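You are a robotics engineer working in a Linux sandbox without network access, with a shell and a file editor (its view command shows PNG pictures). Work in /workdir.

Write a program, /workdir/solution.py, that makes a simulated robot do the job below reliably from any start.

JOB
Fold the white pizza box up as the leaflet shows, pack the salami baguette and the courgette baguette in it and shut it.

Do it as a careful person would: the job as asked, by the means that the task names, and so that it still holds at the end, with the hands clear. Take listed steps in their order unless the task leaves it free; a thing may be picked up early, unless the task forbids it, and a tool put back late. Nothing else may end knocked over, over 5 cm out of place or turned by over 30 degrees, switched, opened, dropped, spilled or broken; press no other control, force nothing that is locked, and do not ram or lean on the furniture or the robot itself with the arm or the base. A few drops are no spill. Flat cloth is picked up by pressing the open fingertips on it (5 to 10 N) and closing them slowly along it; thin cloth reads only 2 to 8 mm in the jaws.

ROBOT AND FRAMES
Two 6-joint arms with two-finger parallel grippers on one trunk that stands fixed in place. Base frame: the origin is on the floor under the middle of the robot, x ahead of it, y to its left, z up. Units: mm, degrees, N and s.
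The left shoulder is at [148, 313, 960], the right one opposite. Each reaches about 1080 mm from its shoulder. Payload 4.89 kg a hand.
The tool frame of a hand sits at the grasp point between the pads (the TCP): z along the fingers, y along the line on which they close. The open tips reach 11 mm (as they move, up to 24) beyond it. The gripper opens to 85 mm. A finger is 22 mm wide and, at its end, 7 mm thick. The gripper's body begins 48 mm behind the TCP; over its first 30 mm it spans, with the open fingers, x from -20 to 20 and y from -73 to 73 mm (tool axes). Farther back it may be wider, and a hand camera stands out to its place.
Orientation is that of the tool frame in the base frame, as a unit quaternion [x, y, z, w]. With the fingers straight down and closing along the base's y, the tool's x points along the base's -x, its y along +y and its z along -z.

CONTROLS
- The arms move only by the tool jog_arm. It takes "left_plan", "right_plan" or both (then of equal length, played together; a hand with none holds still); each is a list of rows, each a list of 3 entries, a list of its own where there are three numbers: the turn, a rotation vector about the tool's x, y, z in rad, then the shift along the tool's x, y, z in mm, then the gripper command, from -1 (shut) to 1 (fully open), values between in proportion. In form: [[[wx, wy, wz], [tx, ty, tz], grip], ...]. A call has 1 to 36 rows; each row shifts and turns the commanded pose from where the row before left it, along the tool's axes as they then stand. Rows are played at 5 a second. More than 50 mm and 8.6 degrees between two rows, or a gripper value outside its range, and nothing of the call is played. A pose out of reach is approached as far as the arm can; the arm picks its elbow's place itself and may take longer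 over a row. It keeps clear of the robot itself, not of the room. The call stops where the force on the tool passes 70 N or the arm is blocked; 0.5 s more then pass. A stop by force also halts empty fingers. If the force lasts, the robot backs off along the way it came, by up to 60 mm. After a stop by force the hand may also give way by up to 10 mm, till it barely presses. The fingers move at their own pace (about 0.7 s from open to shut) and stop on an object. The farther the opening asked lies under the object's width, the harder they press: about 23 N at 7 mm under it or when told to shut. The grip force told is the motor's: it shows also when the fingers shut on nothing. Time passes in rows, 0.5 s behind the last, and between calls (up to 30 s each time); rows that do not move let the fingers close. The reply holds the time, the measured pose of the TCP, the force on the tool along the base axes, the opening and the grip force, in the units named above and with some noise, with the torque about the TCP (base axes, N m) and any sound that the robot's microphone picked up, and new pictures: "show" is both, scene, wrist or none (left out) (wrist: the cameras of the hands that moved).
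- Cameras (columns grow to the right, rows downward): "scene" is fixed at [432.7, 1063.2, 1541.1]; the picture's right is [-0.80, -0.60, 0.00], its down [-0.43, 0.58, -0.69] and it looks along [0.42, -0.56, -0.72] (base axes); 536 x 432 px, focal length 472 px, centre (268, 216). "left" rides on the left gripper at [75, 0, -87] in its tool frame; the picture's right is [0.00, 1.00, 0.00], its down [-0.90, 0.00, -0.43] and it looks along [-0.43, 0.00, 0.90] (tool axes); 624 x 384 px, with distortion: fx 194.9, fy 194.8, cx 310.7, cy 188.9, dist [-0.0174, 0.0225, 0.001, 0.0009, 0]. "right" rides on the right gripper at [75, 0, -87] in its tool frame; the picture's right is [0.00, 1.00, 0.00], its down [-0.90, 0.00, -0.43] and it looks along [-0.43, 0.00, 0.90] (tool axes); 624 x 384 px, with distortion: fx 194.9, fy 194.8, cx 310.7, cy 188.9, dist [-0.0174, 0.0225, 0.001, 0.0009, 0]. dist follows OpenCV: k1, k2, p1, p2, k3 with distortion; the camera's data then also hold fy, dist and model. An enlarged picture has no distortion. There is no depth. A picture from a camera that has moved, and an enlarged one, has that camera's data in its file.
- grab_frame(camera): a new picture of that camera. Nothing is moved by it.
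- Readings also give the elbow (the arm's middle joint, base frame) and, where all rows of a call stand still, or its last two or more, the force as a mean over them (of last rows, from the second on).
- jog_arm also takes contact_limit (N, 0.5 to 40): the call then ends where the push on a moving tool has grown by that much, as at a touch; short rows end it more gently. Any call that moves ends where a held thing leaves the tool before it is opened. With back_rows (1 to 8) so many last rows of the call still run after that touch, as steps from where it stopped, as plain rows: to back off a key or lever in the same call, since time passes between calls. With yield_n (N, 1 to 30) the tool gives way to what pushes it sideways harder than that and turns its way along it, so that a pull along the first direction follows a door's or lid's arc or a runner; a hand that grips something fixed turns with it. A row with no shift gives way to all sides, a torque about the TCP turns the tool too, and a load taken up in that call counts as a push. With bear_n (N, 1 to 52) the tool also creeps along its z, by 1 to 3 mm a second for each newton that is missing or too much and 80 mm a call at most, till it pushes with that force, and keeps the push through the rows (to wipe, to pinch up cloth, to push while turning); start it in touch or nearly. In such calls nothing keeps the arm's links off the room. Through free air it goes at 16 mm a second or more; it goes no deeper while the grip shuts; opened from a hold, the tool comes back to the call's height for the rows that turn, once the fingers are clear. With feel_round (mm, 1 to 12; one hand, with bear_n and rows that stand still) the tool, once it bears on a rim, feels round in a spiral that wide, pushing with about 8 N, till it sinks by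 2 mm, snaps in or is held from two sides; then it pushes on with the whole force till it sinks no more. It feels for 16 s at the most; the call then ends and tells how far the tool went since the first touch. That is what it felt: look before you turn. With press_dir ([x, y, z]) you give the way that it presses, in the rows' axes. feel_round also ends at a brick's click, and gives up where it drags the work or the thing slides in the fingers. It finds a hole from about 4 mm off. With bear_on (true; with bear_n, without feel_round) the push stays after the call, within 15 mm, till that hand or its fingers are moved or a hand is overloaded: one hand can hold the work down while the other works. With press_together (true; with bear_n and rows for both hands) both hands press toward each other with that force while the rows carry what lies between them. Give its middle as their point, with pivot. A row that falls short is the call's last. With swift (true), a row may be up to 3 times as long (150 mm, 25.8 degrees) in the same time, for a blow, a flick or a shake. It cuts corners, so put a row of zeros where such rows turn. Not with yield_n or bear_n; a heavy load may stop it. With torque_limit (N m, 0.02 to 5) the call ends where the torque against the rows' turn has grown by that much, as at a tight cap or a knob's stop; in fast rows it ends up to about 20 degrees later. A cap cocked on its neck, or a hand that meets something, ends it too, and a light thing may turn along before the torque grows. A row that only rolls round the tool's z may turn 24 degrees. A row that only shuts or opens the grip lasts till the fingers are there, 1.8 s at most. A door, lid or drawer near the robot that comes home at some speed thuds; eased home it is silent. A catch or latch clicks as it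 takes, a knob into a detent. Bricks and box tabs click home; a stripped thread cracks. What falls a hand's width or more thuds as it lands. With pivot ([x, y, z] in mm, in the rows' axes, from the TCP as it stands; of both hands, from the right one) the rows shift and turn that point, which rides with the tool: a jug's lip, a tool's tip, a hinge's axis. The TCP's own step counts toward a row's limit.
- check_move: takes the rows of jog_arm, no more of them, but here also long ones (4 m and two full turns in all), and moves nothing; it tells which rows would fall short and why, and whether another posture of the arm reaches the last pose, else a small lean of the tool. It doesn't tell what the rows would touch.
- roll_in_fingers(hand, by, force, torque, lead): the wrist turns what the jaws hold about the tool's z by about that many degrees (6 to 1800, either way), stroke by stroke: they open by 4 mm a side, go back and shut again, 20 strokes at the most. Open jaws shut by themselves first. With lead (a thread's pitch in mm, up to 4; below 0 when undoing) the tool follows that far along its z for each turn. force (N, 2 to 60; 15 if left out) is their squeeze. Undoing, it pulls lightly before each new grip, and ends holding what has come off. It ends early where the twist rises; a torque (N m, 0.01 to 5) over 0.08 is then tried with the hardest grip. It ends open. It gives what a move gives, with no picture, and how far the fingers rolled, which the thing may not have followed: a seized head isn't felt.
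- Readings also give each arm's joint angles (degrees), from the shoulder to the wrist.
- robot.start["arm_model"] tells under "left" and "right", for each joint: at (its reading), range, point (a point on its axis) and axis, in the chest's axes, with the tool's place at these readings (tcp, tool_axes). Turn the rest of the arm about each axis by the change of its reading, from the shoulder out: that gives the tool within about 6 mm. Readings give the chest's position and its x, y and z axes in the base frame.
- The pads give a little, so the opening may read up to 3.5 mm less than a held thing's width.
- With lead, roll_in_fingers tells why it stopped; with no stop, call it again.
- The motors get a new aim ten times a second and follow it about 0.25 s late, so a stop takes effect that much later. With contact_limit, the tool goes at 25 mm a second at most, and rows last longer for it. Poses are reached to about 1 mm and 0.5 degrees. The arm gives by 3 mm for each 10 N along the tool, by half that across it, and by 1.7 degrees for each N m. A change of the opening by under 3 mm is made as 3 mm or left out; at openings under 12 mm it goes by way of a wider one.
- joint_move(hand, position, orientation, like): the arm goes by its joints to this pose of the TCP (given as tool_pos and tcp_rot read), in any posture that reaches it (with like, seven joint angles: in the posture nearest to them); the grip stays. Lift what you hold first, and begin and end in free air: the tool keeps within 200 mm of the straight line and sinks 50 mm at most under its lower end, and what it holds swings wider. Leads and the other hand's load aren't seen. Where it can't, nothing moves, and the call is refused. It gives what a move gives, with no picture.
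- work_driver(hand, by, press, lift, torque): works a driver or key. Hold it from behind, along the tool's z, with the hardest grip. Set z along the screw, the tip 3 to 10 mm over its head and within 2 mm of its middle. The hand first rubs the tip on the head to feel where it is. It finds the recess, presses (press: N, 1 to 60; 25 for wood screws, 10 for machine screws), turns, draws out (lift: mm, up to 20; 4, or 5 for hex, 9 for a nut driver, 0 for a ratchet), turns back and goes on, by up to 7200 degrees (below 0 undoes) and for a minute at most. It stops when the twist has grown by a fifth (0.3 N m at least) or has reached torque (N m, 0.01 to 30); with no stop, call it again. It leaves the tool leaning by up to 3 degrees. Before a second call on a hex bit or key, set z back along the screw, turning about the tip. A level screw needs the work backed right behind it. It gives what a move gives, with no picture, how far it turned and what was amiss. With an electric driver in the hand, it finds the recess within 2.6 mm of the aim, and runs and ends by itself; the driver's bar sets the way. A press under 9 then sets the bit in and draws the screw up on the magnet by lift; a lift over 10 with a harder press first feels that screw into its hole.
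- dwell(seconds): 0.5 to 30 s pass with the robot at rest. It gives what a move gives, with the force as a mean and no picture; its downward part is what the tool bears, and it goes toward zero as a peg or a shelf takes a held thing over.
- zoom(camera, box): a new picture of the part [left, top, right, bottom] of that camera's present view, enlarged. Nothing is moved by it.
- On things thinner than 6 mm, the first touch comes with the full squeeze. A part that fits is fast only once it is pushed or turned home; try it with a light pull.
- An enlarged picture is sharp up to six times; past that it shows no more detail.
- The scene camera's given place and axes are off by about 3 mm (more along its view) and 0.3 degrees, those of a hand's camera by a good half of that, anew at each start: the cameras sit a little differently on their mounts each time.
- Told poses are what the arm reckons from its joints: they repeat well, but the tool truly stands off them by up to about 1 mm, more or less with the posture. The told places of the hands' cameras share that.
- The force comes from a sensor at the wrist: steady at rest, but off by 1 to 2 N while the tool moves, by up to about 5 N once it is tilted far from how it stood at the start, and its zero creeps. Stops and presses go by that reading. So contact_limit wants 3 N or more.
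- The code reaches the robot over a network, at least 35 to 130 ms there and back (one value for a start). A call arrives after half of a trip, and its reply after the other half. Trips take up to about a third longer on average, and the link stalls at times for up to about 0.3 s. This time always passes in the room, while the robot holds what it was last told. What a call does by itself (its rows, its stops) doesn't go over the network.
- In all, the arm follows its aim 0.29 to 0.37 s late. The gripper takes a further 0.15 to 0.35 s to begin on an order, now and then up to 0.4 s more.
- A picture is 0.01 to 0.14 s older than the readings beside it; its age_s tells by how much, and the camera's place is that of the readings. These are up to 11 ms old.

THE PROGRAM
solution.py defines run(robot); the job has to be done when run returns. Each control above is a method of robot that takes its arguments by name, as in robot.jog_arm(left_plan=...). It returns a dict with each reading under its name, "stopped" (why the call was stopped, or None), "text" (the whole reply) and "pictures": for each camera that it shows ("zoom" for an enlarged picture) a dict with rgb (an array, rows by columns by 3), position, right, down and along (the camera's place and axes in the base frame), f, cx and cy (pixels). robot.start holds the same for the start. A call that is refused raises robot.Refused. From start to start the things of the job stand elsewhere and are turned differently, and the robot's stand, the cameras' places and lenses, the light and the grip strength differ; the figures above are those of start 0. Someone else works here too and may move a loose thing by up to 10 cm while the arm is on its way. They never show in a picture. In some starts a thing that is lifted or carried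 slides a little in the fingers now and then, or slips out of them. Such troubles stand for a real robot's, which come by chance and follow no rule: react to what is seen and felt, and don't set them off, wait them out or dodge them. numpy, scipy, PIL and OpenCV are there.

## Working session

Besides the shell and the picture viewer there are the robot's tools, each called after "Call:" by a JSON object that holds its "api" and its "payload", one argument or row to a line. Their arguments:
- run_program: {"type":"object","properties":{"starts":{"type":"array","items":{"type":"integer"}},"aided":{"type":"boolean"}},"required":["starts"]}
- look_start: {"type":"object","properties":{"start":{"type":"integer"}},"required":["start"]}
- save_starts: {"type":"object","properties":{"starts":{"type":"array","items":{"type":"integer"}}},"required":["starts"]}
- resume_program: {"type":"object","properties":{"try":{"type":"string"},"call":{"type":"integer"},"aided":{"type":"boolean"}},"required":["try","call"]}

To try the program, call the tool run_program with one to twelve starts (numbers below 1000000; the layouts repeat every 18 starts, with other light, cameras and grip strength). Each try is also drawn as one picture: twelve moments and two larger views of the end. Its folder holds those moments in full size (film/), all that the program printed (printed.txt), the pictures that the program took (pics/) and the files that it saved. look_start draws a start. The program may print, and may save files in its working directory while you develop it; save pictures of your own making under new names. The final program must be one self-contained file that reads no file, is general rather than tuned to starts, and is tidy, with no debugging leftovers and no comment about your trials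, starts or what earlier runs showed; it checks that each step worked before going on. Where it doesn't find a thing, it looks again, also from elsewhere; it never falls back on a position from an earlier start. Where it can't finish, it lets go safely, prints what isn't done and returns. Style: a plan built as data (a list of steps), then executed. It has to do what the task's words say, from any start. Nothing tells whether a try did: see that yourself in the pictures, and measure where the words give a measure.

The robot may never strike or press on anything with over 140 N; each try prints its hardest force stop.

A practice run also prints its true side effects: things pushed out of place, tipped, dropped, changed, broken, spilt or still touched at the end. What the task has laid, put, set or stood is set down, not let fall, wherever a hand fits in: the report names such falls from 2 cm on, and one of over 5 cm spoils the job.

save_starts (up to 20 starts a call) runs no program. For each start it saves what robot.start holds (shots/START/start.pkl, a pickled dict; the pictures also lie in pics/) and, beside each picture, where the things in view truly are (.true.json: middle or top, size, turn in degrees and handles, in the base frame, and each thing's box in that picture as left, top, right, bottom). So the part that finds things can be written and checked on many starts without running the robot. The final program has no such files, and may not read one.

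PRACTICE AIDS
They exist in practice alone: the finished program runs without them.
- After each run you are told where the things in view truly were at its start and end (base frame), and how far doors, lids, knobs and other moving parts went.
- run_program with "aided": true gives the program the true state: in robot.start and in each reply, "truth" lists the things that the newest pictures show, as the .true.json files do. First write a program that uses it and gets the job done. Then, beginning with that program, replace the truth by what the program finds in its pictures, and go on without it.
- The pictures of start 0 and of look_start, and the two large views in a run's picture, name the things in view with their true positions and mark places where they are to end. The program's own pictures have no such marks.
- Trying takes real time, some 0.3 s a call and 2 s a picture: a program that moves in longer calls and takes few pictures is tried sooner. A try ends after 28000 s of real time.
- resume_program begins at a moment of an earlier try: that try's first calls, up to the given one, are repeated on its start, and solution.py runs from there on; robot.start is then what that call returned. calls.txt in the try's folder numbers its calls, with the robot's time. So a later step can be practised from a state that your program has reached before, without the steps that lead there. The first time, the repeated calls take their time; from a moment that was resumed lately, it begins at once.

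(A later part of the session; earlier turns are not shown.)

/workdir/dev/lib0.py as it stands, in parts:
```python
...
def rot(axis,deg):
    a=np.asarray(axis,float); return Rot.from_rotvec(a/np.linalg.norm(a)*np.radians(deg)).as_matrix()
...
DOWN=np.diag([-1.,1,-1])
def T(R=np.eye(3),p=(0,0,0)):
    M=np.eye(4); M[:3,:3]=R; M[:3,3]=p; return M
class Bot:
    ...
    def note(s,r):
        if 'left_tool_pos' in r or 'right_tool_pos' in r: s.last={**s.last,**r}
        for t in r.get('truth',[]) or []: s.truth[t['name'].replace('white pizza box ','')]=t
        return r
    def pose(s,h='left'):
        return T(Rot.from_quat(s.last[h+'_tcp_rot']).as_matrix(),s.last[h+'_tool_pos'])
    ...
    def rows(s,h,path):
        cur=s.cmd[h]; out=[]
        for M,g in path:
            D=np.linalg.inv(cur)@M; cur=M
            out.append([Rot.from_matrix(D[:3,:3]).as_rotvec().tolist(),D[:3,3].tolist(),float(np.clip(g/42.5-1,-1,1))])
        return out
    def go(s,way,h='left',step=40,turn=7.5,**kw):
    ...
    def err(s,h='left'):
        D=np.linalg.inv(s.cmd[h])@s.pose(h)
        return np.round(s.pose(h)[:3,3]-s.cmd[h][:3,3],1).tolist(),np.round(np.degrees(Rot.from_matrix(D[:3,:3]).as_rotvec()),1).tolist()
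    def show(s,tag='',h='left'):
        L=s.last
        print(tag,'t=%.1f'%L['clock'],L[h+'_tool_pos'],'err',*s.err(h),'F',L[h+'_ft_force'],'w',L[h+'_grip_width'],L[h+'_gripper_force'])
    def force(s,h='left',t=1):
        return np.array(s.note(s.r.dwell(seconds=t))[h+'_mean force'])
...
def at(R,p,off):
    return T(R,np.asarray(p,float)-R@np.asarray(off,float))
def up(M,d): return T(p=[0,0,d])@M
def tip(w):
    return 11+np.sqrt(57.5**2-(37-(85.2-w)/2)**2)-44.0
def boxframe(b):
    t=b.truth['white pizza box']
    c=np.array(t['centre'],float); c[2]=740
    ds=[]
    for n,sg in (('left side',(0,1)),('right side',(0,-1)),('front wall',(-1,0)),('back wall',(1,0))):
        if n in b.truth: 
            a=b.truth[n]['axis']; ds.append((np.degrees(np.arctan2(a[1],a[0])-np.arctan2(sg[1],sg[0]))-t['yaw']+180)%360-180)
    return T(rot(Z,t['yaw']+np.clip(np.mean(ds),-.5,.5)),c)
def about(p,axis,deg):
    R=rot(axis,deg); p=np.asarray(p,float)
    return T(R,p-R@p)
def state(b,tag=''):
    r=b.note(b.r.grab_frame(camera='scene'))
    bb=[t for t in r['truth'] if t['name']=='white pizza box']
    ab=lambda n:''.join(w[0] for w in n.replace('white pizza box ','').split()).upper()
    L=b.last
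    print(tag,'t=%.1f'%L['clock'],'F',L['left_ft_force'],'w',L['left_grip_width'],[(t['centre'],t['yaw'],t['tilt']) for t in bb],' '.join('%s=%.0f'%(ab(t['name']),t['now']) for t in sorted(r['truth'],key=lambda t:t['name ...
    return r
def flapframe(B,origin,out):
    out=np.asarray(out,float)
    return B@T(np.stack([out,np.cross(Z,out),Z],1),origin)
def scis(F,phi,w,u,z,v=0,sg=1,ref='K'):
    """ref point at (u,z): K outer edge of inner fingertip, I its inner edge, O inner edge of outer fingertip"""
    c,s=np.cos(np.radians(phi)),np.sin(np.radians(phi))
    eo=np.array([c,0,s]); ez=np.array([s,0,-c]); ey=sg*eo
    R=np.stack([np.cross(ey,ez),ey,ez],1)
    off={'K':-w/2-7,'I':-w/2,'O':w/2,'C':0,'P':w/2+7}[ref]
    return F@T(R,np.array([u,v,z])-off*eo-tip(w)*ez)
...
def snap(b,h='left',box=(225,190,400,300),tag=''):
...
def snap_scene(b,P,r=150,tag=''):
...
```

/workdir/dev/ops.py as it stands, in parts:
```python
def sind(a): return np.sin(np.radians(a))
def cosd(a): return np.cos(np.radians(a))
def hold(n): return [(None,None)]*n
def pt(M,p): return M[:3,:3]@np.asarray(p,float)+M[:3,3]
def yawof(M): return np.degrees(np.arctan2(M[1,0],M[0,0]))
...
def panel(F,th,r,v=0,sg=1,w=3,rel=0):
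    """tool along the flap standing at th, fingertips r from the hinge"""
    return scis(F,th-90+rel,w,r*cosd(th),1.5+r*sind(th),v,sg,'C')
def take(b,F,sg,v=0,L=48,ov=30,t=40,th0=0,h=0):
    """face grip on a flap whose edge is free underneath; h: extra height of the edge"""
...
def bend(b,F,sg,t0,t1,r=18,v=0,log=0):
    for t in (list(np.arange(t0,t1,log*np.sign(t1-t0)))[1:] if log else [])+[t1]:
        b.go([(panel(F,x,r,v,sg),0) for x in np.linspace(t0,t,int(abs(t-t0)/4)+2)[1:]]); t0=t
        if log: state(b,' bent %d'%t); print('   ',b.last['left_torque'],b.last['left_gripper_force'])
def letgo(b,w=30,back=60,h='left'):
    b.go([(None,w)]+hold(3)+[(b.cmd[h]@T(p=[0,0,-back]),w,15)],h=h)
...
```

Call:
{"api": "resume_program", "payload": {
  "try": "016_start15",
  "call": 25,
  "aided": true
}}

```text
start 15: the program ran to its end; ended at 164 s after 40 calls; force stops 0; side effects: none; picture: runs/017_start15/film.png
truly, at the start (base frame, mm): white pizza box middle [757.0, 511.0, 741.0], turned -10.0 degrees; salami baguette middle [891.0, 214.0, 763.0], turned 115.0 degrees; white pizza box inside top [757.0, 513.0, 743.0], turned -10.0 degrees; courgette baguette middle [804.0, 182.0, 763.0], turned 107.0 degrees; white pizza box left side middle [643.0, 531.0, 741.0], turned to 0.0 degrees (shut 90.0, open 0.0); white pizza box left front ear middle [622.0, 411.0, 741.0], turned to -0.0 degrees (shut 90.0, open 0.0); white pizza box left back ear middle [664.0, 650.0, 741.0], turned to 0.0 degrees (shut 90.0, open 0.0); white pizza box front wall middle [736.0, 392.0, 741.0], turned to -0.0 degrees (shut 90.0, open 0.0); white pizza box back wall middle [778.0, 630.0, 741.0], turned to -0.0 degrees (shut 90.0, open 0.0); white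 pizza box wall top middle [731.0, 365.0, 741.0], turned to -0.0 degrees (shut 90.0, open 0.0); white pizza box left lid wing middle [694.0, 766.0, 741.0], turned to 0.0 degrees (shut 90.0, open 0.0); white pizza box inner wall middle [727.0, 339.0, 741.0], turned to 0.0 degrees (shut 90.0, open 0.0); white pizza box lid middle [798.0, 744.0, 741.0], turned to 0.0 degrees (shut 90.0, open 0.0)
truly, at the end (base frame, mm): white pizza box middle [709.0, 521.0, 742.0], turned -11.0 degrees; salami baguette middle [891.0, 214.0, 763.0], turned 115.0 degrees; white pizza box inside top [709.0, 523.0, 743.0], turned -11.0 degrees; courgette baguette middle [804.0, 182.0, 763.0], turned 107.0 degrees; white pizza box left side middle [614.0, 539.0, 765.0], turned to 79.7 degrees (shut 90.0, open 0.0); white pizza box left back ear middle [637.0, 657.0, 765.0], turned to -1.1 degrees (shut 90.0, open 0.0); white pizza box left front ear middle [591.0, 419.0, 765.0], turned to -1.0 degrees (shut 90.0, open 0.0); white pizza box back wall middle [732.0, 639.0, 741.0], turned to -0.0 degrees (shut 90.0, open 0.0); white pizza box front wall middle [686.0, 402.0, 742.0], turned to 0.0 degrees (shut 90.0, open 0.0); white pizza box wall top middle [680.0, 375.0, 742.0], turned to 0.0 degrees (shut 90.0, open 0.0); white pizza box inner wall middle [675.0, 349.0, 742.0], turned to -0.0 degrees (shut 90.0, open 0.0); white pizza box right side middle [822.0, 499.0, 742.0], turned to 1.1 degrees (shut 90.0, open 0.0); white pizza box left lid wing middle [650.0, 776.0, 742.0], turned to 0.0 degrees (shut 90.0, open 0.0); white pizza box right back ear middle [845.0, 617.0, 742.0], turned to 0.0 degrees (shut 90.0, open 0.0); white pizza box right front ear middle [799.0, 379.0,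 742.0], turned to 0.2 degrees (shut 90.0, open 0.0); white pizza box lid middle [753.0, 753.0, 741.0], turned to 0.0 degrees (shut 90.0, open 0.0)
truly, parts that move: white pizza box left side turns from 90 (shut) to 0 (open) degrees: 0 at the start, 0 to 142.4 on the way, 79.7 at the end; white pizza box left front ear turns from 90 (shut) to 0 (open) degrees: -0 at the start, -9.7 to -0 on the way, -1 at the end; white pizza box left back ear turns from 90 (shut) to 0 (open) degrees: 0 at the start, -9.8 to 0 on the way, -1.1 at the end; white pizza box front wall turns from 90 (shut) to 0 (open) degrees: -0 at the start, -0 to 0.2 on the way, 0 at the end; white pizza box back wall turns from 90 (shut) to 0 (open) degrees: -0 at the start, -0.2 to 0.1 on the way, -0 at the end; white pizza box wall top turns from 90 (shut) to 0 (open) degrees: -0 at the start, -0 to -0 on the way, 0 at the end; white pizza box left lid wing turns from 90 (shut) to 0 (open) degrees: 0 at the start, 0 to 0 on the way, 0 at the end; white pizza box inner wall turns from 90 (shut) to 0 (open) degrees: 0 at the start, 0 to 0 on the way, -0 at the end
start t=34.7 F [0.0, 0.2, -0.2] w 29.9 [([708.0, 520.0, 742.0], -11.0, 0)] LS=62 RS=1
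 top t=42.9 F [-0.6, -0.2, 0.0] w 2.8 [([707.0, 521.0, 742.0], -11.0, 0)] LS=120 RS=1
released 120 0 1 t=49.5 F [0.0, 0.2, 0.3] w 29.9 [([708.0, 521.0, 742.0], -11.0, 0)] LS=65 RS=1
 top t=77.8 F [-0.4, 0.0, -0.3] w 2.8 [([708.0, 521.0, 742.0], -11.0, 0)] LS=120 RS=1
released 120 20 1 t=84.2 F [0.2, 0.5, 0.4] w 29.9 [([708.0, 521.0, 742.0], -11.0, 0)] LS=71 RS=1
 top t=91.4 F [-0.3, -0.1, 0.7] w 2.8 [([708.0, 521.0, 741.0], -11.0, 0)] LS=120 RS=1
 top t=98.4 F [0.3, 0.5, 1.7] w 2.8 [([708.0, 521.0, 741.0], -11.0, 0)] LS=120 RS=1
 top t=105.4 F [-0.4, 0.1, 4.4] w 2.8 [([709.0, 522.0, 741.0], -10.0, 0)] LS=120 RS=1
released 120 0 3 t=112.3 F [0.2, 0.6, 0.3] w 29.9 [([708.0, 521.0, 742.0], -11.0, 0)] LS=71 RS=1
 top t=120.7 F [-1.5, -0.1, 2.0] w 2.8 [([710.0, 522.0, 741.0], -11.0, 0)] LS=135 RS=1
released 135 0 1 t=127.5 F [-0.2, 0.4, 0.1] w 29.9 [([708.0, 522.0, 742.0], -11.0, 0)] LS=75 RS=1
 top t=136.1 F [-0.8, -1.5, 5.6] w 3.7 [([711.0, 521.0, 741.0], -11.0, 0)] LBE=-10 LFE=-10 LS=142 RS=1
released 145 0 1 t=142.9 F [0.2, 0.2, -0.4] w 29.9 [([709.0, 521.0, 742.0], -11.0, 0)] LBE=-1 LFE=-1 LS=80 RS=1
later t=163.7 F [0.2, 0.0, -0.3] w 29.9 [([709.0, 521.0, 742.0], -11.0, 0)] LBE=-1 LFE=-1 LS=80 RS=1
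```

```bash
cd /workdir; cat >> dev/ops.py <<'E'
def grab(b,F,sg,t,v=0,r=18,w=25):
    P=panel(F,t,r,v,sg)
    b.go([(P@T(p=[0,0,-70]),w),(P,w,15),(P,0)]+hold(4))
def crease(b,F,sg,t0,t1,wait,v=0,r=18):
    bend(b,F,sg,t0,t1,r=r,v=v)
    if wait: b.force(t=wait)
    state(b,' top'); bend(b,F,sg,t1,0.6*t1,r=r,v=v)
def planar(x,y,yaw): return T(rot(Z,yaw),[x,y,740])
def carry(b,B0,B1,lift=1):
    G=np.linalg.inv(B0)@b.cmd['left']; y0,y1=yawof(B0),yawof(B1)
    n=int(max(abs(y1-y0)/3,np.linalg.norm(B1[:3,3]-B0[:3,3])/10))+1
    way=[(up(planar(*(B0[:2,3]+(B1[:2,3]-B0[:2,3])*i/n),y0+(y1-y0)*i/n),lift)@G,None) for i in range(n+1)]
    b.go(way+[(B1@G,None)])
def side(B,x): return flapframe(B,[91.5*x,0,0],X*x)
def vise(B,x=-20,y=-168,w=3):
    return B@at(rot(X,90)@DOWN,[x,y,1.5],[0,0,tip(w)])
E
cat > dev/e12.py <<'E'
def run(robot):
    b=Bot(robot); state(b,'start')
    F=side(boxframe(b),-1); sg=1
    grab(b,F,sg,80); bend(b,F,sg,80,40); b.force(t=10); state(b,'low'); bend(b,F,sg,40,70); letgo(b); state(b,'after reverse')
    F=side(boxframe(b),-1); t=b.truth['left side']['now']
    grab(b,F,sg,t); crease(b,F,sg,t,136,15)
    B1=planar(660,525,-30); carry(b,boxframe(b),B1); letgo(b); state(b,'carried')
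    b.go([(up(b.cmd['left'],100),None)])
    B=boxframe(b); V=vise(B)
    b.go([(up(V@T(p=[0,0,-90]),100),40),(V@T(p=[0,0,-70]),40),(V,40,15),(V,0)]+hold(4),h='right'); b.show('vise','right'); state(b,'vise')
    Bt=B@about([-91.5,0,0],Y,-10)
    b.go([(vise(Bt),0)],h='right',turn=2.5); state(b,'rolled')
    h=pt(Bt,[91.5,0,0])
    F=flapframe(B,[91.5-2.8,0,h[2]-740],X); sg=-1
    take(b,F,sg,0,t=45,th0=10); b.show('take')
    b.go([(V,30)]+hold(3),h='right')
    F=side(B,1)
    b.go([(panel(F,45,18,0,sg),0,8)]); state(b,'lowered')
    crease(b,F,sg,45,136,15); letgo(b); state(b,'far done')
    snap_scene(b,B[:3,3],300)
E
cat dev/lib0.py dev/ops.py dev/e12.py > solution.py; tail -2 runs/017_start15/calls.txt
```

```text
64 163.7 s dwell
65 163.9 s grab_frame
```

Call:
{"api": "resume_program", "payload": {
  "try": "017_start15",
  "call": 65,
  "aided": true
}}

```text
start 15: the program ran to its end; ended at 272 s after 36 calls; force stops 0; side effects: none; picture: runs/018_start15/film.png
truly, at the start (base frame, mm): white pizza box middle [757.0, 511.0, 741.0], turned -10.0 degrees; salami baguette middle [891.0, 214.0, 763.0], turned 115.0 degrees; white pizza box inside top [757.0, 513.0, 743.0], turned -10.0 degrees; courgette baguette middle [804.0, 182.0, 763.0], turned 107.0 degrees; white pizza box left side middle [643.0, 531.0, 741.0], turned to 0.0 degrees (shut 90.0, open 0.0); white pizza box left front ear middle [622.0, 411.0, 741.0], turned to -0.0 degrees (shut 90.0, open 0.0); white pizza box left back ear middle [664.0, 650.0, 741.0], turned to 0.0 degrees (shut 90.0, open 0.0); white pizza box front wall middle [736.0, 392.0, 741.0], turned to -0.0 degrees (shut 90.0, open 0.0); white pizza box back wall middle [778.0, 630.0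, 741.0], turned to -0.0 degrees (shut 90.0, open 0.0); white pizza box wall top middle [731.0, 365.0, 741.0], turned to -0.0 degrees (shut 90.0, open 0.0); white pizza box left lid wing middle [694.0, 766.0, 741.0], turned to 0.0 degrees (shut 90.0, open 0.0); white pizza box inner wall middle [727.0, 339.0, 741.0], turned to 0.0 degrees (shut 90.0, open 0.0); white pizza box lid middle [798.0, 744.0, 741.0], turned to 0.0 degrees (shut 90.0, open 0.0)
truly, at the end (base frame, mm): white pizza box middle [660.0, 525.0, 742.0], turned -30.0 degrees; salami baguette middle [891.0, 214.0, 763.0], turned 115.0 degrees; white pizza box inside top [661.0, 527.0, 743.0], turned -30.0 degrees; courgette baguette middle [804.0, 182.0, 763.0], turned 107.0 degrees; white pizza box inner wall middle [572.0, 374.0, 742.0], turned to -0.5 degrees (shut 90.0, open 0.0); white pizza box wall top middle [586.0, 397.0, 742.0], turned to -0.3 degrees (shut 90.0, open 0.0); white pizza box front wall middle [600.0, 421.0, 742.0], turned to 0.4 degrees (shut 90.0, open 0.0); white pizza box right side middle [743.0, 477.0, 765.0], turned to 80.8 degrees (shut 90.0, open 0.0); white pizza box left front ear middle [515.0, 469.0, 765.0], turned to -1.4 degrees (shut 90.0, open 0.0); white pizza box right front ear middle [682.0, 371.0, 765.0], turned to -1.3 degrees (shut 90.0, open 0.0); white pizza box right back ear middle [804.0, 581.0, 765.0], turned to -1.3 degrees (shut 90.0, open 0.0); white pizza box back wall middle [721.0, 630.0, 741.0], turned to -0.0 degrees (shut 90.0, open 0.0); white pizza box left side middle [577.0, 574.0, 765.0], turned to 77.7 degrees (shut 90.0, open 0.0); white pizza box left back ear middle [637.0, 678.0, 765.0], turned to -1.4 degrees (shut 90.0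, open 0.0); white pizza box right lid wing middle [872.0, 679.0, 742.0], turned to 0.1 degrees (shut 90.0, open 0.0); white pizza box lid middle [779.0, 729.0, 742.0], turned to 0.0 degrees (shut 90.0, open 0.0)
truly, parts that move: white pizza box left side turns from 90 (shut) to 0 (open) degrees: 0 at the start, 0 to 142.4 on the way, 77.7 at the end; white pizza box left front ear turns from 90 (shut) to 0 (open) degrees: -0 at the start, -9.7 to -0 on the way, -1.4 at the end; white pizza box left back ear turns from 90 (shut) to 0 (open) degrees: 0 at the start, -1.6 to 0 on the way, -1.4 at the end; white pizza box front wall turns from 90 (shut) to 0 (open) degrees: -0 at the start, -0 to 1.8 on the way, 0.4 at the end; white pizza box back wall turns from 90 (shut) to 0 (open) degrees: -0 at the start, -0.2 to 2.8 on the way, -0 at the end; white pizza box wall top turns from 90 (shut) to 0 (open) degrees: -0 at the start, -0.4 to 0.1 on the way, -0.3 at the end; white pizza box left lid wing turns from 90 (shut) to 0 (open) degrees: 0 at the start, 0 to 0.1 on the way, 0.1 at the end; white pizza box inner wall turns from 90 (shut) to 0 (open) degrees: 0 at the start, -1.2 to 0 on the way, -0.5 at the end
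start t=163.9 F [0.5, 0.2, -0.2] w 29.9 [([709.0, 521.0, 742.0], -11.0, 0)] LFE=-1 LS=80 RS=1
low t=181.9 F [0.6, 1.0, 3.6] w 2.8 [([709.0, 522.0, 742.0], -11.0, 0)] LBE=-1 LFE=-1 LS=40 RS=1
after reverse t=187.3 F [0.7, 0.4, 0.1] w 29.9 [([709.0, 521.0, 742.0], -11.0, 0)] LFE=-1 LS=70 RS=1
 top t=211.1 F [-0.7, -0.2, 0.5] w 2.8 [([710.0, 520.0, 741.0], -12.0, 0)] LBE=-2 LFE=-2 LS=136 RS=1
carried t=220.6 F [0.5, 0.1, -0.7] w 29.9 [([660.0, 525.0, 742.0], -30.0, 0)] LBE=-1 LFE=-1 LS=78 RS=1
vise t=230.8 [547.2, 368.5, 742.1] err [0.4, 0.3, 0.6] [0.1, 0.1, -0.1] F [-3.1, -0.8, -0.5] w 2.8 33.4
vise t=230.8 F [0.2, 0.3, -0.9] w 29.9 [([660.0, 525.0, 742.0], -30.0, 0)] LBE=-1 LFE=-1 LS=78 RS=1
rolled t=232.8 F [0.5, 0.2, -0.3] w 29.9 [([659.0, 526.0, 760.0], -30.0, 10)] LBE=-1 LFE=-1 LS=78 RS=1
gripped t=239.9 F [1.0, -0.2, -0.1] w 2.8 [([658.0, 526.0, 757.0], -30.0, 10)] BW=3 FW=2 IW=-1 LBE=-1 LFE=-1 LS=78 RS=34
take t=239.9 [763.2, 465.2, 803.5] err [0.3, -0.7, 0.3] [-0.4, -0.3, -0.1] F [1.0, -0.2, -0.1] w 2.8 33.8
lowered t=243.7 F [-1.1, 0.2, 1.7] w 2.8 [([659.0, 526.0, 741.0], -30.0, 0)] FW=1 IW=-1 LBE=-1 LFE=-1 LS=78 RS=44
 top t=264.9 F [0.2, 1.3, 4.7] w 2.8 [([661.0, 525.0, 741.0], -31.0, 0)] LBE=-1 LFE=-1 LS=78 RBE=-2 RFE=-2 RS=136
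far done t=271.9 F [-0.2, 0.7, -0.8] w 29.9 [([660.0, 525.0, 742.0], -30.0, 0)] LBE=-1 LFE=-1 LS=78 RBE=-1 RFE=-1 RS=81
```

```bash
cd /workdir; cat >> dev/ops.py <<'E'
def earpose(B,x,y,side_deg,ang,s=36,r=24,w=3):
    a=np.array([x*cosd(side_deg),0,sind(side_deg)]); n=np.array([-x*sind(side_deg),0,cosd(side_deg)])
    e=cosd(ang)*y*Y+sind(ang)*n
    R=np.stack([x*e,np.cross(-a,x*e),-a],1)
    return B@at(R,np.array([x*91.5,y*93.2,1.5])+r*a+s*e,[0,0,tip(w)])
def ear(b,x,y,top=138,wait=8):
    B=boxframe(b); sd=b.truth['left side' if x<0 else 'right side']['now']
    P=lambda a:earpose(B,x,y,sd,a)
    back=T(p=[0,0,-60])
    b.go([(P(0)@back,20),(P(0),20,15),(None,0)]+hold(3)+[(P(a),0) for a in np.linspace(0,top,22)],turn=8)
    b.force(t=wait); state(b,' top')
    b.go([(P(a),0) for a in np.linspace(top,80,9)]+[(None,14)]+hold(3)+[(P(80)@back,14,15)],turn=8); state(b,'ear')
def chain(F,f,t1,t2,r=14,v=0,sg=-1,w=3,dz=0):
    """tool on the inner wall, fingertips r from its crease"""
    p=np.array([0,1.5+dz])
    for L,a in ((47.8,f),(6.7,f+t1),(r,f+t1+t2)): p=p+L*np.array([cosd(a),sind(a)])
    return scis(F,f+t1+t2-90,w,p[0],p[1],v,sg,'C')
def front(B): return flapframe(B,[0,-96.5,0],-Y)
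E
cat > dev/e13.py <<'E'
def run(robot):
    b=Bot(robot); state(b,'start')
    V=vise(boxframe(b))
    b.go([(V,30),(V,0)]+hold(4),h='right')
    for x,y in ((1,-1),(1,1),(-1,1),(-1,-1)): ear(b,x,y)
    b.go([(None,30)]+hold(3)+[(V@T(p=[0,0,-80]),30,15),(T(p=[-30,-200,100])@V@T(p=[0,0,-80]),30)],h='right')
    B=boxframe(b); snap_scene(b,B[:3,3],200)
    F=front(B); F2=F@T(p=[54.5,0,0]); v=-10
    b.go([(up(b.cmd['left'],60),None)])
    take(b,F2,-1,v,L=47.2,ov=30,t=40)
    r=17
    def path(a,c,n=8,dz=(0,0),Bs=(B,B)):
        out=[]
        for u in np.linspace(0,1,n+1)[1:]:
            Bu=planar(*((1-u)*Bs[0][:2,3]+u*Bs[1][:2,3]),(1-u)*yawof(Bs[0])+u*yawof(Bs[1]))
            out.append((chain(front(Bu),*((1-u)*np.array(a)+u*np.array(c)),r=r,v=v,dz=dz[0]*(1-u)+u*dz[1]),0))
        return out
    B2=planar(695,520,-20)
    b.go(path((0,20,20),(30,15,15),4)+path((30,15,15),(40,15,15),6,Bs=(B,B2))); state(b,'moved')
    b.go(path((40,15,15),(65,8,8),6,(0,-3),(B2,B2))); state(b,'65'); snap_scene(b,B2[:3,3],150)
    b.go(path((65,8,8),(92,3,3),6,(-3,-3),(B2,B2))); state(b,'90'); snap_scene(b,B2[:3,3],150)
E
cat dev/lib0.py dev/ops.py dev/e13.py > solution.py; tail -1 runs/018_start15/calls.txt
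```

```text
101 272.2 s zoom
```

Call:
{"api": "resume_program", "payload": {
  "try": "018_start15",
  "call": 101,
  "aided": true
}}

```text
start 15: the program ran to its end; ended at 393 s after 42 calls; force stops 0; side effects: snack box inner is still touched; picture: runs/019_start15/film.png
truly, at the start (base frame, mm): white pizza box middle [757.0, 511.0, 741.0], turned -10.0 degrees; salami baguette middle [891.0, 214.0, 763.0], turned 115.0 degrees; white pizza box inside top [757.0, 513.0, 743.0], turned -10.0 degrees; courgette baguette middle [804.0, 182.0, 763.0], turned 107.0 degrees; white pizza box left side middle [643.0, 531.0, 741.0], turned to 0.0 degrees (shut 90.0, open 0.0); white pizza box left front ear middle [622.0, 411.0, 741.0], turned to -0.0 degrees (shut 90.0, open 0.0); white pizza box left back ear middle [664.0, 650.0, 741.0], turned to 0.0 degrees (shut 90.0, open 0.0); white pizza box front wall middle [736.0, 392.0, 741.0], turned to -0.0 degrees (shut 90.0, open 0.0); white pizza box back wall middle [778.0, 630.0, 741.0], turned to -0.0 degrees (shut 90.0, open 0.0); white pizza box wall top middle [731.0, 365.0, 741.0], turned to -0.0 degrees (shut 90.0, open 0.0); white pizza box left lid wing middle [694.0, 766.0, 741.0], turned to 0.0 degrees (shut 90.0, open 0.0); white pizza box inner wall middle [727.0, 339.0, 741.0], turned to 0.0 degrees (shut 90.0, open 0.0); white pizza box lid middle [798.0, 744.0, 741.0], turned to 0.0 degrees (shut 90.0, open 0.0)
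truly, at the end (base frame, mm): white pizza box middle [711.0, 569.0, 755.0], turned -20.0 degrees; salami baguette middle [891.0, 214.0, 763.0], turned 115.0 degrees; white pizza box inside top [712.0, 571.0, 757.0], turned -20.0 degrees; courgette baguette middle [804.0, 182.0, 763.0], turned 107.0 degrees; white pizza box inner wall middle [663.0, 434.0, 811.0], turned to 63.4 degrees (shut 90.0, open 0.0); white pizza box wall top middle [662.0, 434.0, 785.0], turned to 14.3 degrees (shut 90.0, open 0.0); white pizza box front wall middle [671.0, 458.0, 775.0], turned to 12.5 degrees (shut 90.0, open 0.0); white pizza box left front ear middle [615.0, 504.0, 797.0], turned to 80.4 degrees (shut 90.0, open 0.0); white pizza box right front ear middle [743.0, 459.0, 796.0], turned to 81.0 degrees (shut 90.0, open 0.0); white pizza box left side middle [621.0, 605.0, 779.0], turned to 77.4 degrees (shut 90.0, open 0.0); white pizza box right side middle [802.0, 540.0, 779.0], turned to 80.6 degrees (shut 90.0, open 0.0); white pizza box left back ear middle [678.0, 688.0, 772.0], turned to 81.1 degrees (shut 90.0, open 0.0); white pizza box right back ear middle [810.0, 640.0, 771.0], turned to 81.6 degrees (shut 90.0, open 0.0); white pizza box back wall middle [752.0, 682.0, 742.0], turned to 4.7 degrees (shut 90.0, open 0.0); serving board middle [848.0, 198.0, 746.0], turned 110.0 degrees; red plug middle [756.0, -58.0, 747.0], turned -81.0 degrees
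truly, parts that move: white pizza box left side turns from 90 (shut) to 0 (open) degrees: 0 at the start, 0 to 135.5 on the way, 77.4 at the end; white pizza box left front ear turns from 90 (shut) to 0 (open) degrees: -0 at the start, -1.5 to 137.7 on the way, 80.4 at the end; white pizza box left back ear turns from 90 (shut) to 0 (open) degrees: 0 at the start, -1.6 to 137.7 on the way, 81.1 at the end; white pizza box front wall turns from 90 (shut) to 0 (open) degrees: -0 at the start, -0.1 to 12.6 on the way, 12.5 at the end; white pizza box back wall turns from 90 (shut) to 0 (open) degrees: -0 at the start, -0.7 to 4.7 on the way, 4.7 at the end; white pizza box wall top turns from 90 (shut) to 0 (open) degrees: -0 at the start, -0.4 to 14.4 on the way, 14.3 at the end; white pizza box left lid wing turns from 90 (shut) to 0 (open) degrees: 0 at the start, 0 to 1.1 on the way, 1.1 at the end; white pizza box inner wall turns from 90 (shut) to 0 (open) degrees: 0 at the start, -1.2 to 63.4 on the way, 63.4 at the end
start t=272.2 F [0.1, 0.5, -0.8] w 29.9 [([660.0, 525.0, 742.0], -30.0, 0)] LBE=-1 LFE=-1 LS=78 RBE=-1 RFE=-1 RS=81
 top t=292.7 F [0.3, 1.6, -1.1] w 2.8 [([661.0, 524.0, 742.0], -31.0, 0)] FW=1 LBE=-1 LFE=-1 LS=78 RBE=-1 RFE=137 RS=81
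ear t=297.2 F [0.3, 0.4, -0.6] w 14.0 [([661.0, 525.0, 742.0], -30.0, 0)] FW=1 LBE=-1 LFE=-1 LS=78 RBE=-1 RFE=81 RS=80
 top t=317.4 F [-0.3, 0.3, -0.7] w 2.8 [([660.0, 525.0, 742.0], -30.0, 0)] LBE=-1 LFE=-1 LS=78 RBE=138 RFE=81 RS=80
ear t=322.1 F [-0.1, -0.1, -0.6] w 14.0 [([661.0, 525.0, 742.0], -30.0, 0)] LBE=-1 LFE=-1 LS=78 RBE=82 RFE=81 RS=81
 top t=342.0 F [1.8, 4.8, 0.4] w 2.8 [([661.0, 523.0, 742.0], -30.0, 0)] BW=-1 FW=1 LBE=138 LFE=-1 LLW=1 LS=78 RBE=82 RFE=81 RS=81
ear t=346.8 F [0.7, 0.6, -0.7] w 14.0 [([661.0, 525.0, 742.0], -30.0, 0)] FW=1 LBE=81 LFE=-1 LLW=1 LS=78 RBE=82 RFE=81 RS=81
 top t=366.8 F [1.4, 5.3, -0.2] w 2.8 [([660.0, 524.0, 742.0], -30.0, 0)] BW=-1 FW=1 LBE=81 LFE=138 LLW=1 LS=78 RBE=82 RFE=81 RS=81
ear t=371.6 F [0.3, 0.7, 0.0] w 14.0 [([660.0, 525.0, 742.0], -30.0, 0)] FW=1 LBE=81 LFE=80 LLW=1 LS=77 RBE=82 RFE=81 RS=81
gripped t=384.2 F [1.0, 1.9, 8.3] w 3.2 [([661.0, 530.0, 742.0], -30.0, 1)] IW=26 LBE=81 LFE=80 LS=77 RBE=82 RFE=81 RS=81 WT=11
moved t=387.5 F [-0.4, -0.3, 0.2] w 2.8 [([697.0, 533.0, 749.0], -20.0, 4)] BW=3 FW=13 IW=38 LBE=81 LFE=80 LS=77 RBE=82 RFE=81 RS=81 WT=14
65 t=389.8 F [0.2, 0.4, -0.3] w 2.8 [([703.0, 548.0, 754.0], -20.0, 6)] BW=4 FW=13 IW=47 LBE=81 LFE=80 LS=77 RBE=82 RFE=81 RS=81 WT=14
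90 t=392.3 F [0.4, 0.3, -0.2] w 2.8 [([711.0, 569.0, 755.0], -20.0, 7)] BW=5 FW=12 IW=63 LBE=81 LFE=80 LS=77 RBE=82 RFE=81 RS=81 WT=14
```

```bash
cd /workdir; cat >> dev/ops.py <<'E'
def joints(f,t1,t2,rho):
    p=np.array([0,1.5])
    for L,a in ((47.8,f),(6.7,f+t1),(rho,f+t1+t2)): p=p+L*np.array([cosd(a),sind(a)])
    return p
def thumb(F,f,t1,t2,dip,v,rho=32,gap=0):
    """shut fingers, camera up, tip against the outer face of the inner wall"""
    psi=f+t1+t2; n=np.array([sind(psi),-cosd(psi)])
    ez=np.array([-cosd(dip),-sind(dip)]); ex=np.array([-sind(dip),cosd(dip)])
    k=np.clip(-(n@ex)*4,-1,1)
    tipc=joints(f,t1,t2,rho)+(5.5+gap)*n+4*ez-7*k*ex
    Ez=np.array([ez[0],0,ez[1]]); Ex=np.array([ex[0],0,ex[1]])
    return F@at(np.stack([Ex,np.cross(Ez,Ex),Ez],1),[tipc[0],v,tipc[1]],[0,0,tip(0)])
def lerp(keys,n):
    out=[]
    for a,c,m in zip(keys,keys[1:],n):
        out+=[(1-u)*np.array(a,float)+u*np.array(c,float) for u in np.linspace(0,1,m+1)[1:]]
    return out
E
cat > dev/e14.py <<'E'
def run(robot):
    b=Bot(robot); state(b,'start')
    B=boxframe(b); F=front(B); V=b.cmd['right']
    R=B[:3,:3]@DOWN
    P=at(R,pt(B,[15,20,3]),[0,0,tip(40)])
    b.go([(up(b.cmd['left'],40),40),(up(P,90),40),(up(P,4),40),(up(P,-6),40,3)]); b.show('press')
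    v=-55
    S=thumb(F,0,0,0,0,v,gap=6)
    b.go([(None,30)]+hold(3)+[(V@T(p=[0,0,-60]),30,15),(S@T(p=[0,0,-60]),0),(S,0,15)],h='right'); b.show('under','right')
    K=[(0,0,0,0),(45,5,5,0),(92,5,5,10),(92,40,12,20),(91,78,14,28)]
    for a,c,n in zip(K,K[1:],(12,12,6,6)):
        b.go([(thumb(F,*k,v),0) for k in lerp([a,c],[n])],h='right'); state(b,str(c)); b.show('','right'); snap_scene(b,F[:3,3],130)
    b.force(t=5)
    b.go([(up(P,100),40,20)]); state(b,'left off')
    w=50; v=35
    M=scis(F,-12,w,-40,58,v,-1,'I')
    print(robot.check_move(left_plan=b.rows('left',b.path('left',[(up(M,50),w),(M,w)],40,8)))['text'])
    b.go([(up(M,50),w),(M,w,10),(up(M,-5),w,3)]); b.show('handover'); state(b,'handover'); snap_scene(b,F[:3,3],130); snap(b)
    b.go([(up(b.cmd['right'],15),0,5),(up(b.cmd['right'],30)@T(p=[0,0,-100]),0,20)],h='right'); state(b,'right off'); snap_scene(b,F[:3,3],130)
E
cat dev/lib0.py dev/ops.py dev/e14.py > solution.py; sed -n '120,132p' runs/019_start15/calls.txt
```

```text
120 346.9 s grab_frame
121 356.0 s jog_arm
122 358.2 s jog_arm
123 366.8 s dwell
124 367.0 s grab_frame
125 371.6 s jog_arm
126 371.7 s grab_frame
127 376.1 s jog_arm
128 376.3 s grab_frame
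129 376.5 s zoom
130 377.7 s jog_arm
131 381.2 s jog_arm
132 381.3 s zoom
```

Call:
{"api": "resume_program", "payload": {
  "try": "019_start15",
  "call": 126,
  "aided": true
}}

```text
start 15: the program ran to its end; ended at 408 s after 26 calls; force stops 0; side effects: none; picture: runs/020_start15/film.png
truly, at the start (base frame, mm): white pizza box middle [757.0, 511.0, 741.0], turned -10.0 degrees; salami baguette middle [891.0, 214.0, 763.0], turned 115.0 degrees; white pizza box inside top [757.0, 513.0, 743.0], turned -10.0 degrees; courgette baguette middle [804.0, 182.0, 763.0], turned 107.0 degrees; white pizza box left side middle [643.0, 531.0, 741.0], turned to 0.0 degrees (shut 90.0, open 0.0); white pizza box left front ear middle [622.0, 411.0, 741.0], turned to -0.0 degrees (shut 90.0, open 0.0); white pizza box left back ear middle [664.0, 650.0, 741.0], turned to 0.0 degrees (shut 90.0, open 0.0); white pizza box front wall middle [736.0, 392.0, 741.0], turned to -0.0 degrees (shut 90.0, open 0.0); white pizza box back wall middle [778.0, 630.0, 741.0], turned to -0.0 degrees (shut 90.0, open 0.0); white pizza box wall top middle [731.0, 365.0, 741.0], turned to -0.0 degrees (shut 90.0, open 0.0); white pizza box left lid wing middle [694.0, 766.0, 741.0], turned to 0.0 degrees (shut 90.0, open 0.0); white pizza box inner wall middle [727.0, 339.0, 741.0], turned to 0.0 degrees (shut 90.0, open 0.0); white pizza box lid middle [798.0, 744.0, 741.0], turned to 0.0 degrees (shut 90.0, open 0.0)
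truly, at the end (base frame, mm): white pizza box middle [661.0, 525.0, 742.0], turned -30.0 degrees; salami baguette middle [891.0, 214.0, 763.0], turned 115.0 degrees; white pizza box inside top [662.0, 527.0, 743.0], turned -30.0 degrees; courgette baguette middle [804.0, 182.0, 763.0], turned 107.0 degrees; white pizza box right front ear middle [669.0, 407.0, 770.0], turned to 81.1 degrees (shut 90.0, open 0.0); white pizza box front wall middle [600.0, 421.0, 742.0], turned to 1.0 degrees (shut 90.0, open 0.0); white pizza box wall top middle [586.0, 397.0, 742.0], turned to -0.5 degrees (shut 90.0, open 0.0); white pizza box left front ear middle [552.0, 475.0, 771.0], turned to 80.4 degrees (shut 90.0, open 0.0); white pizza box right side middle [743.0, 477.0, 765.0], turned to 80.6 degrees (shut 90.0, open 0.0); white pizza box inner wall middle [572.0, 374.0, 742.0], turned to -1.1 degrees (shut 90.0, open 0.0); white pizza box left side middle [577.0, 574.0, 765.0], turned to 77.4 degrees (shut 90.0, open 0.0); white pizza box right back ear middle [769.0, 574.0, 770.0], turned to 81.8 degrees (shut 90.0, open 0.0); white pizza box left back ear middle [649.0, 645.0, 771.0], turned to 81.1 degrees (shut 90.0, open 0.0); white pizza box back wall middle [722.0, 630.0, 742.0], turned to -0.0 degrees (shut 90.0, open 0.0); serving board middle [848.0, 198.0, 746.0], turned 110.0 degrees; white pizza box lid middle [780.0, 729.0, 742.0], turned to 0.0 degrees (shut 90.0, open 0.0)
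truly, parts that move: white pizza box left side turns from 90 (shut) to 0 (open) degrees: 0 at the start, 0 to 77.7 on the way, 77.4 at the end; white pizza box left front ear turns from 90 (shut) to 0 (open) degrees: -0 at the start, -1.4 to 137.7 on the way, 80.4 at the end; white pizza box left back ear turns from 90 (shut) to 0 (open) degrees: 0 at the start, -1.4 to 137.7 on the way, 81.1 at the end; white pizza box front wall turns from 90 (shut) to 0 (open) degrees: -0 at the start, -0 to 1.1 on the way, 1 at the end; white pizza box back wall turns from 90 (shut) to 0 (open) degrees: -0 at the start, -0.7 to 0.2 on the way, -0 at the end; white pizza box wall top turns from 90 (shut) to 0 (open) degrees: -0 at the start, -0.5 to -0 on the way, -0.5 at the end; white pizza box left lid wing turns from 90 (shut) to 0 (open) degrees: 0 at the start, 0 to 1.1 on the way, 1.1 at the end; white pizza box inner wall turns from 90 (shut) to 0 (open) degrees: 0 at the start, -1.2 to 0 on the way, -1.1 at the end
start t=371.7 F [0.4, 0.8, -0.2] w 14.0 [([660.0, 525.0, 742.0], -30.0, 0)] FW=1 LBE=81 LFE=80 LLW=1 LS=77 RBE=82 RFE=81 RS=81
press t=375.1 [683.4, 535.0, 765.2] err [0.4, 0.2, 5.5] [-0.1, 0.0, -0.0] F [-3.2, 0.3, 13.2] w 40.7 2.1
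under t=381.4 [481.8, 325.2, 723.9] err [-28.5, -51.8, 0.9] [-0.1, 0.0, -4.7] F [-3.1, -0.8, -0.5] w 0.0 31.2
(45, 5, 5, 0) t=384.6 F [-2.5, 0.4, 13.3] w 40.5 [([661.0, 525.0, 741.0], -30.0, 0)] FW=1 IW=-1 LBE=81 LFE=80 LS=77 RBE=82 RFE=81 RS=81
 t=384.6 [489.8, 350.6, 797.1] err [-33.3, -48.4, 0.6] [-0.1, 0.0, -4.7] F [-3.1, -0.9, -0.7] w 0.0 31.5
(92, 5, 5, 10) t=388.3 F [-2.5, 0.6, 13.1] w 40.5 [([661.0, 525.0, 741.0], -30.0, 0)] FW=1 IW=-1 LBE=81 LFE=80 LS=77 RBE=82 RFE=81 RS=81
 t=388.3 [519.5, 408.1, 833.7] err [-36.4, -47.3, 0.9] [-0.8, 0.2, -4.4] F [-2.6, -0.7, -0.5] w 0.0 31.5
(92, 40, 12, 20) t=390.7 F [-2.5, 0.4, 13.2] w 40.5 [([661.0, 525.0, 741.0], -30.0, 0)] FW=1 IW=-1 LBE=81 LFE=80 LS=77 RBE=82 RFE=81 RS=81
 t=390.7 [534.2, 432.3, 831.1] err [-35.9, -47.5, 0.1] [-1.9, 0.0, -4.5] F [-2.5, -0.6, -0.6] w 0.0 31.6
(91, 78, 14, 28) t=393.3 F [-2.1, 0.1, 12.9] w 40.5 [([661.0, 525.0, 741.0], -30.0, 0)] FW=1 IW=-1 LBE=81 LFE=80 LS=77 RBE=82 RFE=81 RS=81
 t=393.3 [542.0, 442.8, 810.7] err [-34.6, -48.1, 0.6] [-2.1, 0.1, -4.4] F [-1.9, -0.7, -0.2] w 0.0 31.2
left off t=401.5 F [0.2, 0.4, -1.2] w 40.0 [([661.0, 525.0, 742.0], -30.0, 0)] FW=1 IW=-1 LBE=81 LFE=80 LS=77 RBE=82 RFE=81 RS=81
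every row is in reach
handover t=404.8 [647.2, 433.6, 809.2] err [-0.2, -0.0, 0.7] [-0.0, -0.1, -0.2] F [0.1, 0.1, 0.2] w 49.9 0.1
handover t=404.8 F [0.1, 0.1, 0.2] w 49.9 [([661.0, 525.0, 742.0], -30.0, 0)] FW=1 IW=-1 LBE=81 LFE=80 LS=77 RBE=82 RFE=81 RS=81
right off t=408.0 F [0.4, 0.0, 0.5] w 49.9 [([661.0, 525.0, 742.0], -30.0, 0)] FW=1 IW=-1 LBE=81 LFE=80 LS=77 RBE=82 RFE=81 RS=81
```

```bash
cd /workdir; cat > dev/e15.py <<'E'
def run(robot):
    b=Bot(robot); state(b,'start')
    B=boxframe(b); F=front(B); V=b.cmd['right']
    v=-55
    S=thumb(F,0,0,0,0,v,gap=6)
    print(np.round(V,2),np.round(S,2),b.last['right_joint angles'])
    for way in ([(None,30)]+hold(3)+[(V@T(p=[0,0,-60]),30,15)],[(S@T(p=[0,0,-60]),0)],[(S,0,15)]):
        r=b.go(way,h='right'); b.show('','right'); print(r['text'][:300].split('\n')[0], r['right_joint angles'])
E
cat dev/lib0.py dev/ops.py dev/e15.py > solution.py; sed -n '126,132p' runs/020_start15/calls.txt
```

```text
126 371.7 s grab_frame
127 371.9 s grab_frame
128 375.1 s jog_arm
129 381.4 s jog_arm
130 384.6 s jog_arm
131 384.7 s grab_frame
132 385.0 s zoom
```

Call:
{"api": "resume_program", "payload": {
  "try": "019_start15",
  "call": 126,
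  "aided": true
}}

```text
start 15: the program ran to its end; ended at 381 s after 4 calls; force stops 0; side effects: none; picture: runs/021_start15/film.png
truly, at the start (base frame, mm): white pizza box middle [757.0, 511.0, 741.0], turned -10.0 degrees; salami baguette middle [891.0, 214.0, 763.0], turned 115.0 degrees; white pizza box inside top [757.0, 513.0, 743.0], turned -10.0 degrees; courgette baguette middle [804.0, 182.0, 763.0], turned 107.0 degrees; white pizza box left side middle [643.0, 531.0, 741.0], turned to 0.0 degrees (shut 90.0, open 0.0); white pizza box left front ear middle [622.0, 411.0, 741.0], turned to -0.0 degrees (shut 90.0, open 0.0); white pizza box left back ear middle [664.0, 650.0, 741.0], turned to 0.0 degrees (shut 90.0, open 0.0); white pizza box front wall middle [736.0, 392.0, 741.0], turned to -0.0 degrees (shut 90.0, open 0.0); white pizza box back wall middle [778.0, 630.0, 741.0], turned to -0.0 degrees (shut 90.0, open 0.0); white pizza box wall top middle [731.0, 365.0, 741.0], turned to -0.0 degrees (shut 90.0, open 0.0); white pizza box left lid wing middle [694.0, 766.0, 741.0], turned to 0.0 degrees (shut 90.0, open 0.0); white pizza box inner wall middle [727.0, 339.0, 741.0], turned to 0.0 degrees (shut 90.0, open 0.0); white pizza box lid middle [798.0, 744.0, 741.0], turned to 0.0 degrees (shut 90.0, open 0.0)
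truly, at the end (base frame, mm): white pizza box middle [660.0, 525.0, 742.0], turned -30.0 degrees; salami baguette middle [891.0, 214.0, 763.0], turned 115.0 degrees; white pizza box inside top [661.0, 527.0, 743.0], turned -30.0 degrees; courgette baguette middle [804.0, 182.0, 763.0], turned 107.0 degrees; white pizza box inner wall middle [572.0, 374.0, 742.0], turned to -0.6 degrees (shut 90.0, open 0.0); white pizza box wall top middle [586.0, 397.0, 742.0], turned to -0.4 degrees (shut 90.0, open 0.0); white pizza box left front ear middle [552.0, 475.0, 771.0], turned to 80.4 degrees (shut 90.0, open 0.0); white pizza box front wall middle [600.0, 421.0, 742.0], turned to 0.9 degrees (shut 90.0, open 0.0); white pizza box left side middle [577.0, 574.0, 765.0], turned to 77.4 degrees (shut 90.0, open 0.0); white pizza box right front ear middle [669.0, 407.0, 770.0], turned to 81.1 degrees (shut 90.0, open 0.0); white pizza box left back ear middle [648.0, 645.0, 771.0], turned to 81.1 degrees (shut 90.0, open 0.0); white pizza box right side middle [743.0, 477.0, 765.0], turned to 80.6 degrees (shut 90.0, open 0.0); white pizza box back wall middle [721.0, 630.0, 742.0], turned to -0.0 degrees (shut 90.0, open 0.0); white pizza box right back ear middle [769.0, 574.0, 770.0], turned to 81.9 degrees (shut 90.0, open 0.0); white pizza box left lid wing middle [689.0, 786.0, 742.0], turned to 1.1 degrees (shut 90.0, open 0.0); white pizza box lid middle [779.0, 730.0, 742.0], turned to 0.0 degrees (shut 90.0, open 0.0)
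truly, parts that move: white pizza box left side turns from 90 (shut) to 0 (open) degrees: 0 at the start, 0 to 77.4 on the way, 77.4 at the end; white pizza box left front ear turns from 90 (shut) to 0 (open) degrees: -0 at the start, -0 to 80.4 on the way, 80.4 at the end; white pizza box left back ear turns from 90 (shut) to 0 (open) degrees: 0 at the start, 0 to 81.1 on the way, 81.1 at the end; white pizza box front wall turns from 90 (shut) to 0 (open) degrees: -0 at the start, -0 to 0.9 on the way, 0.9 at the end; white pizza box back wall turns from 90 (shut) to 0 (open) degrees: -0 at the start, -0 to -0 on the way, -0 at the end; white pizza box wall top turns from 90 (shut) to 0 (open) degrees: -0 at the start, -0.4 to -0 on the way, -0.4 at the end; white pizza box left lid wing turns from 90 (shut) to 0 (open) degrees: 0 at the start, 0 to 1.1 on the way, 1.1 at the end; white pizza box inner wall turns from 90 (shut) to 0 (open) degrees: 0 at the start, -0.6 to 0 on the way, -0.6 at the end
start t=371.7 F [0.4, 0.8, -0.2] w 14.0 [([660.0, 525.0, 742.0], -30.0, 0)] FW=1 LBE=81 LFE=80 LLW=1 LS=77 RBE=82 RFE=81 RS=81
[[-8.600e-01  0.000e+00  5.100e-01  5.459e+02]
 [ 5.100e-01  0.000e+00  8.600e-01  3.689e+02]
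 [-0.000e+00  1.000e+00 -0.000e+00  7.415e+02]
 [ 0.000e+00  0.000e+00  0.000e+00  1.000e+00]] [[ 0.0000e+00  8.6000e-01  5.0000e-01  5.1031e+02]
 [ 0.0000e+00 -5.0000e-01  8.6000e-01  3.7695e+02]
 [ 1.0000e+00  0.0000e+00  0.0000e+00  7.2300e+02]
 [ 0.0000e+00  0.0000e+00  0.0000e+00  1.0000e+00]] [46.7, 91.8, 0.0, 49.3, 231.0, 77.1, 89.9]
 t=374.9 [515.8, 317.6, 741.9] err [0.2, 0.5, 0.3] [-0.0, -0.0, 0.0] F [-2.7, 0.1, -0.6] w 29.9 0.0
clock: 374.9 [45.4, 86.3, 0.0, 65.3, 241.6, 75.8, 89.9]
 t=379.0 [482.2, 325.1, 724.0] err [2.1, 0.0, 1.0] [-0.1, 0.1, -4.9] F [-2.9, -0.7, 0.0] w 0.0 31.2
clock: 379.0 [48.1, 88.1, 0.0, 65.4, 243.6, 78.4, 175.1]
 t=380.8 [512.0, 377.2, 723.7] err [1.7, 0.2, 0.7] [-0.2, 0.1, -4.9] F [-3.1, -0.7, -0.5] w 0.0 31.1
clock: 380.8 [49.2, 93.3, 0.0, 49.6, 232.9, 79.5, 175.1]
```

```bash
cd /workdir; python3 - <<'E'
s=open('dev/ops.py').read()
s=s.replace("Ex=np.array([ex[0],0,ex[1]])","Ex=-np.array([ex[0],0,ex[1]])")
open('dev/ops.py','w').write(s)
s=open('dev/lib0.py').read()
s=s.replace("""                break
        return r""","""                break
            if np.linalg.norm(s.pose(h)[:3,3]-s.cmd[h][:3,3])>20: print('SHORT',s.err(h),r['text'][-300:]); s.cmd[h]=s.pose(h)
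            if r.get('sound'): print('SOUND',r['sound'])
        return r""")
open('dev/lib0.py','w').write(s)
E
cat >> dev/e14.py <<'E'
    print(b.last.keys())
E
cat dev/lib0.py dev/ops.py dev/e14.py > solution.py
```

```text
(no output)
```

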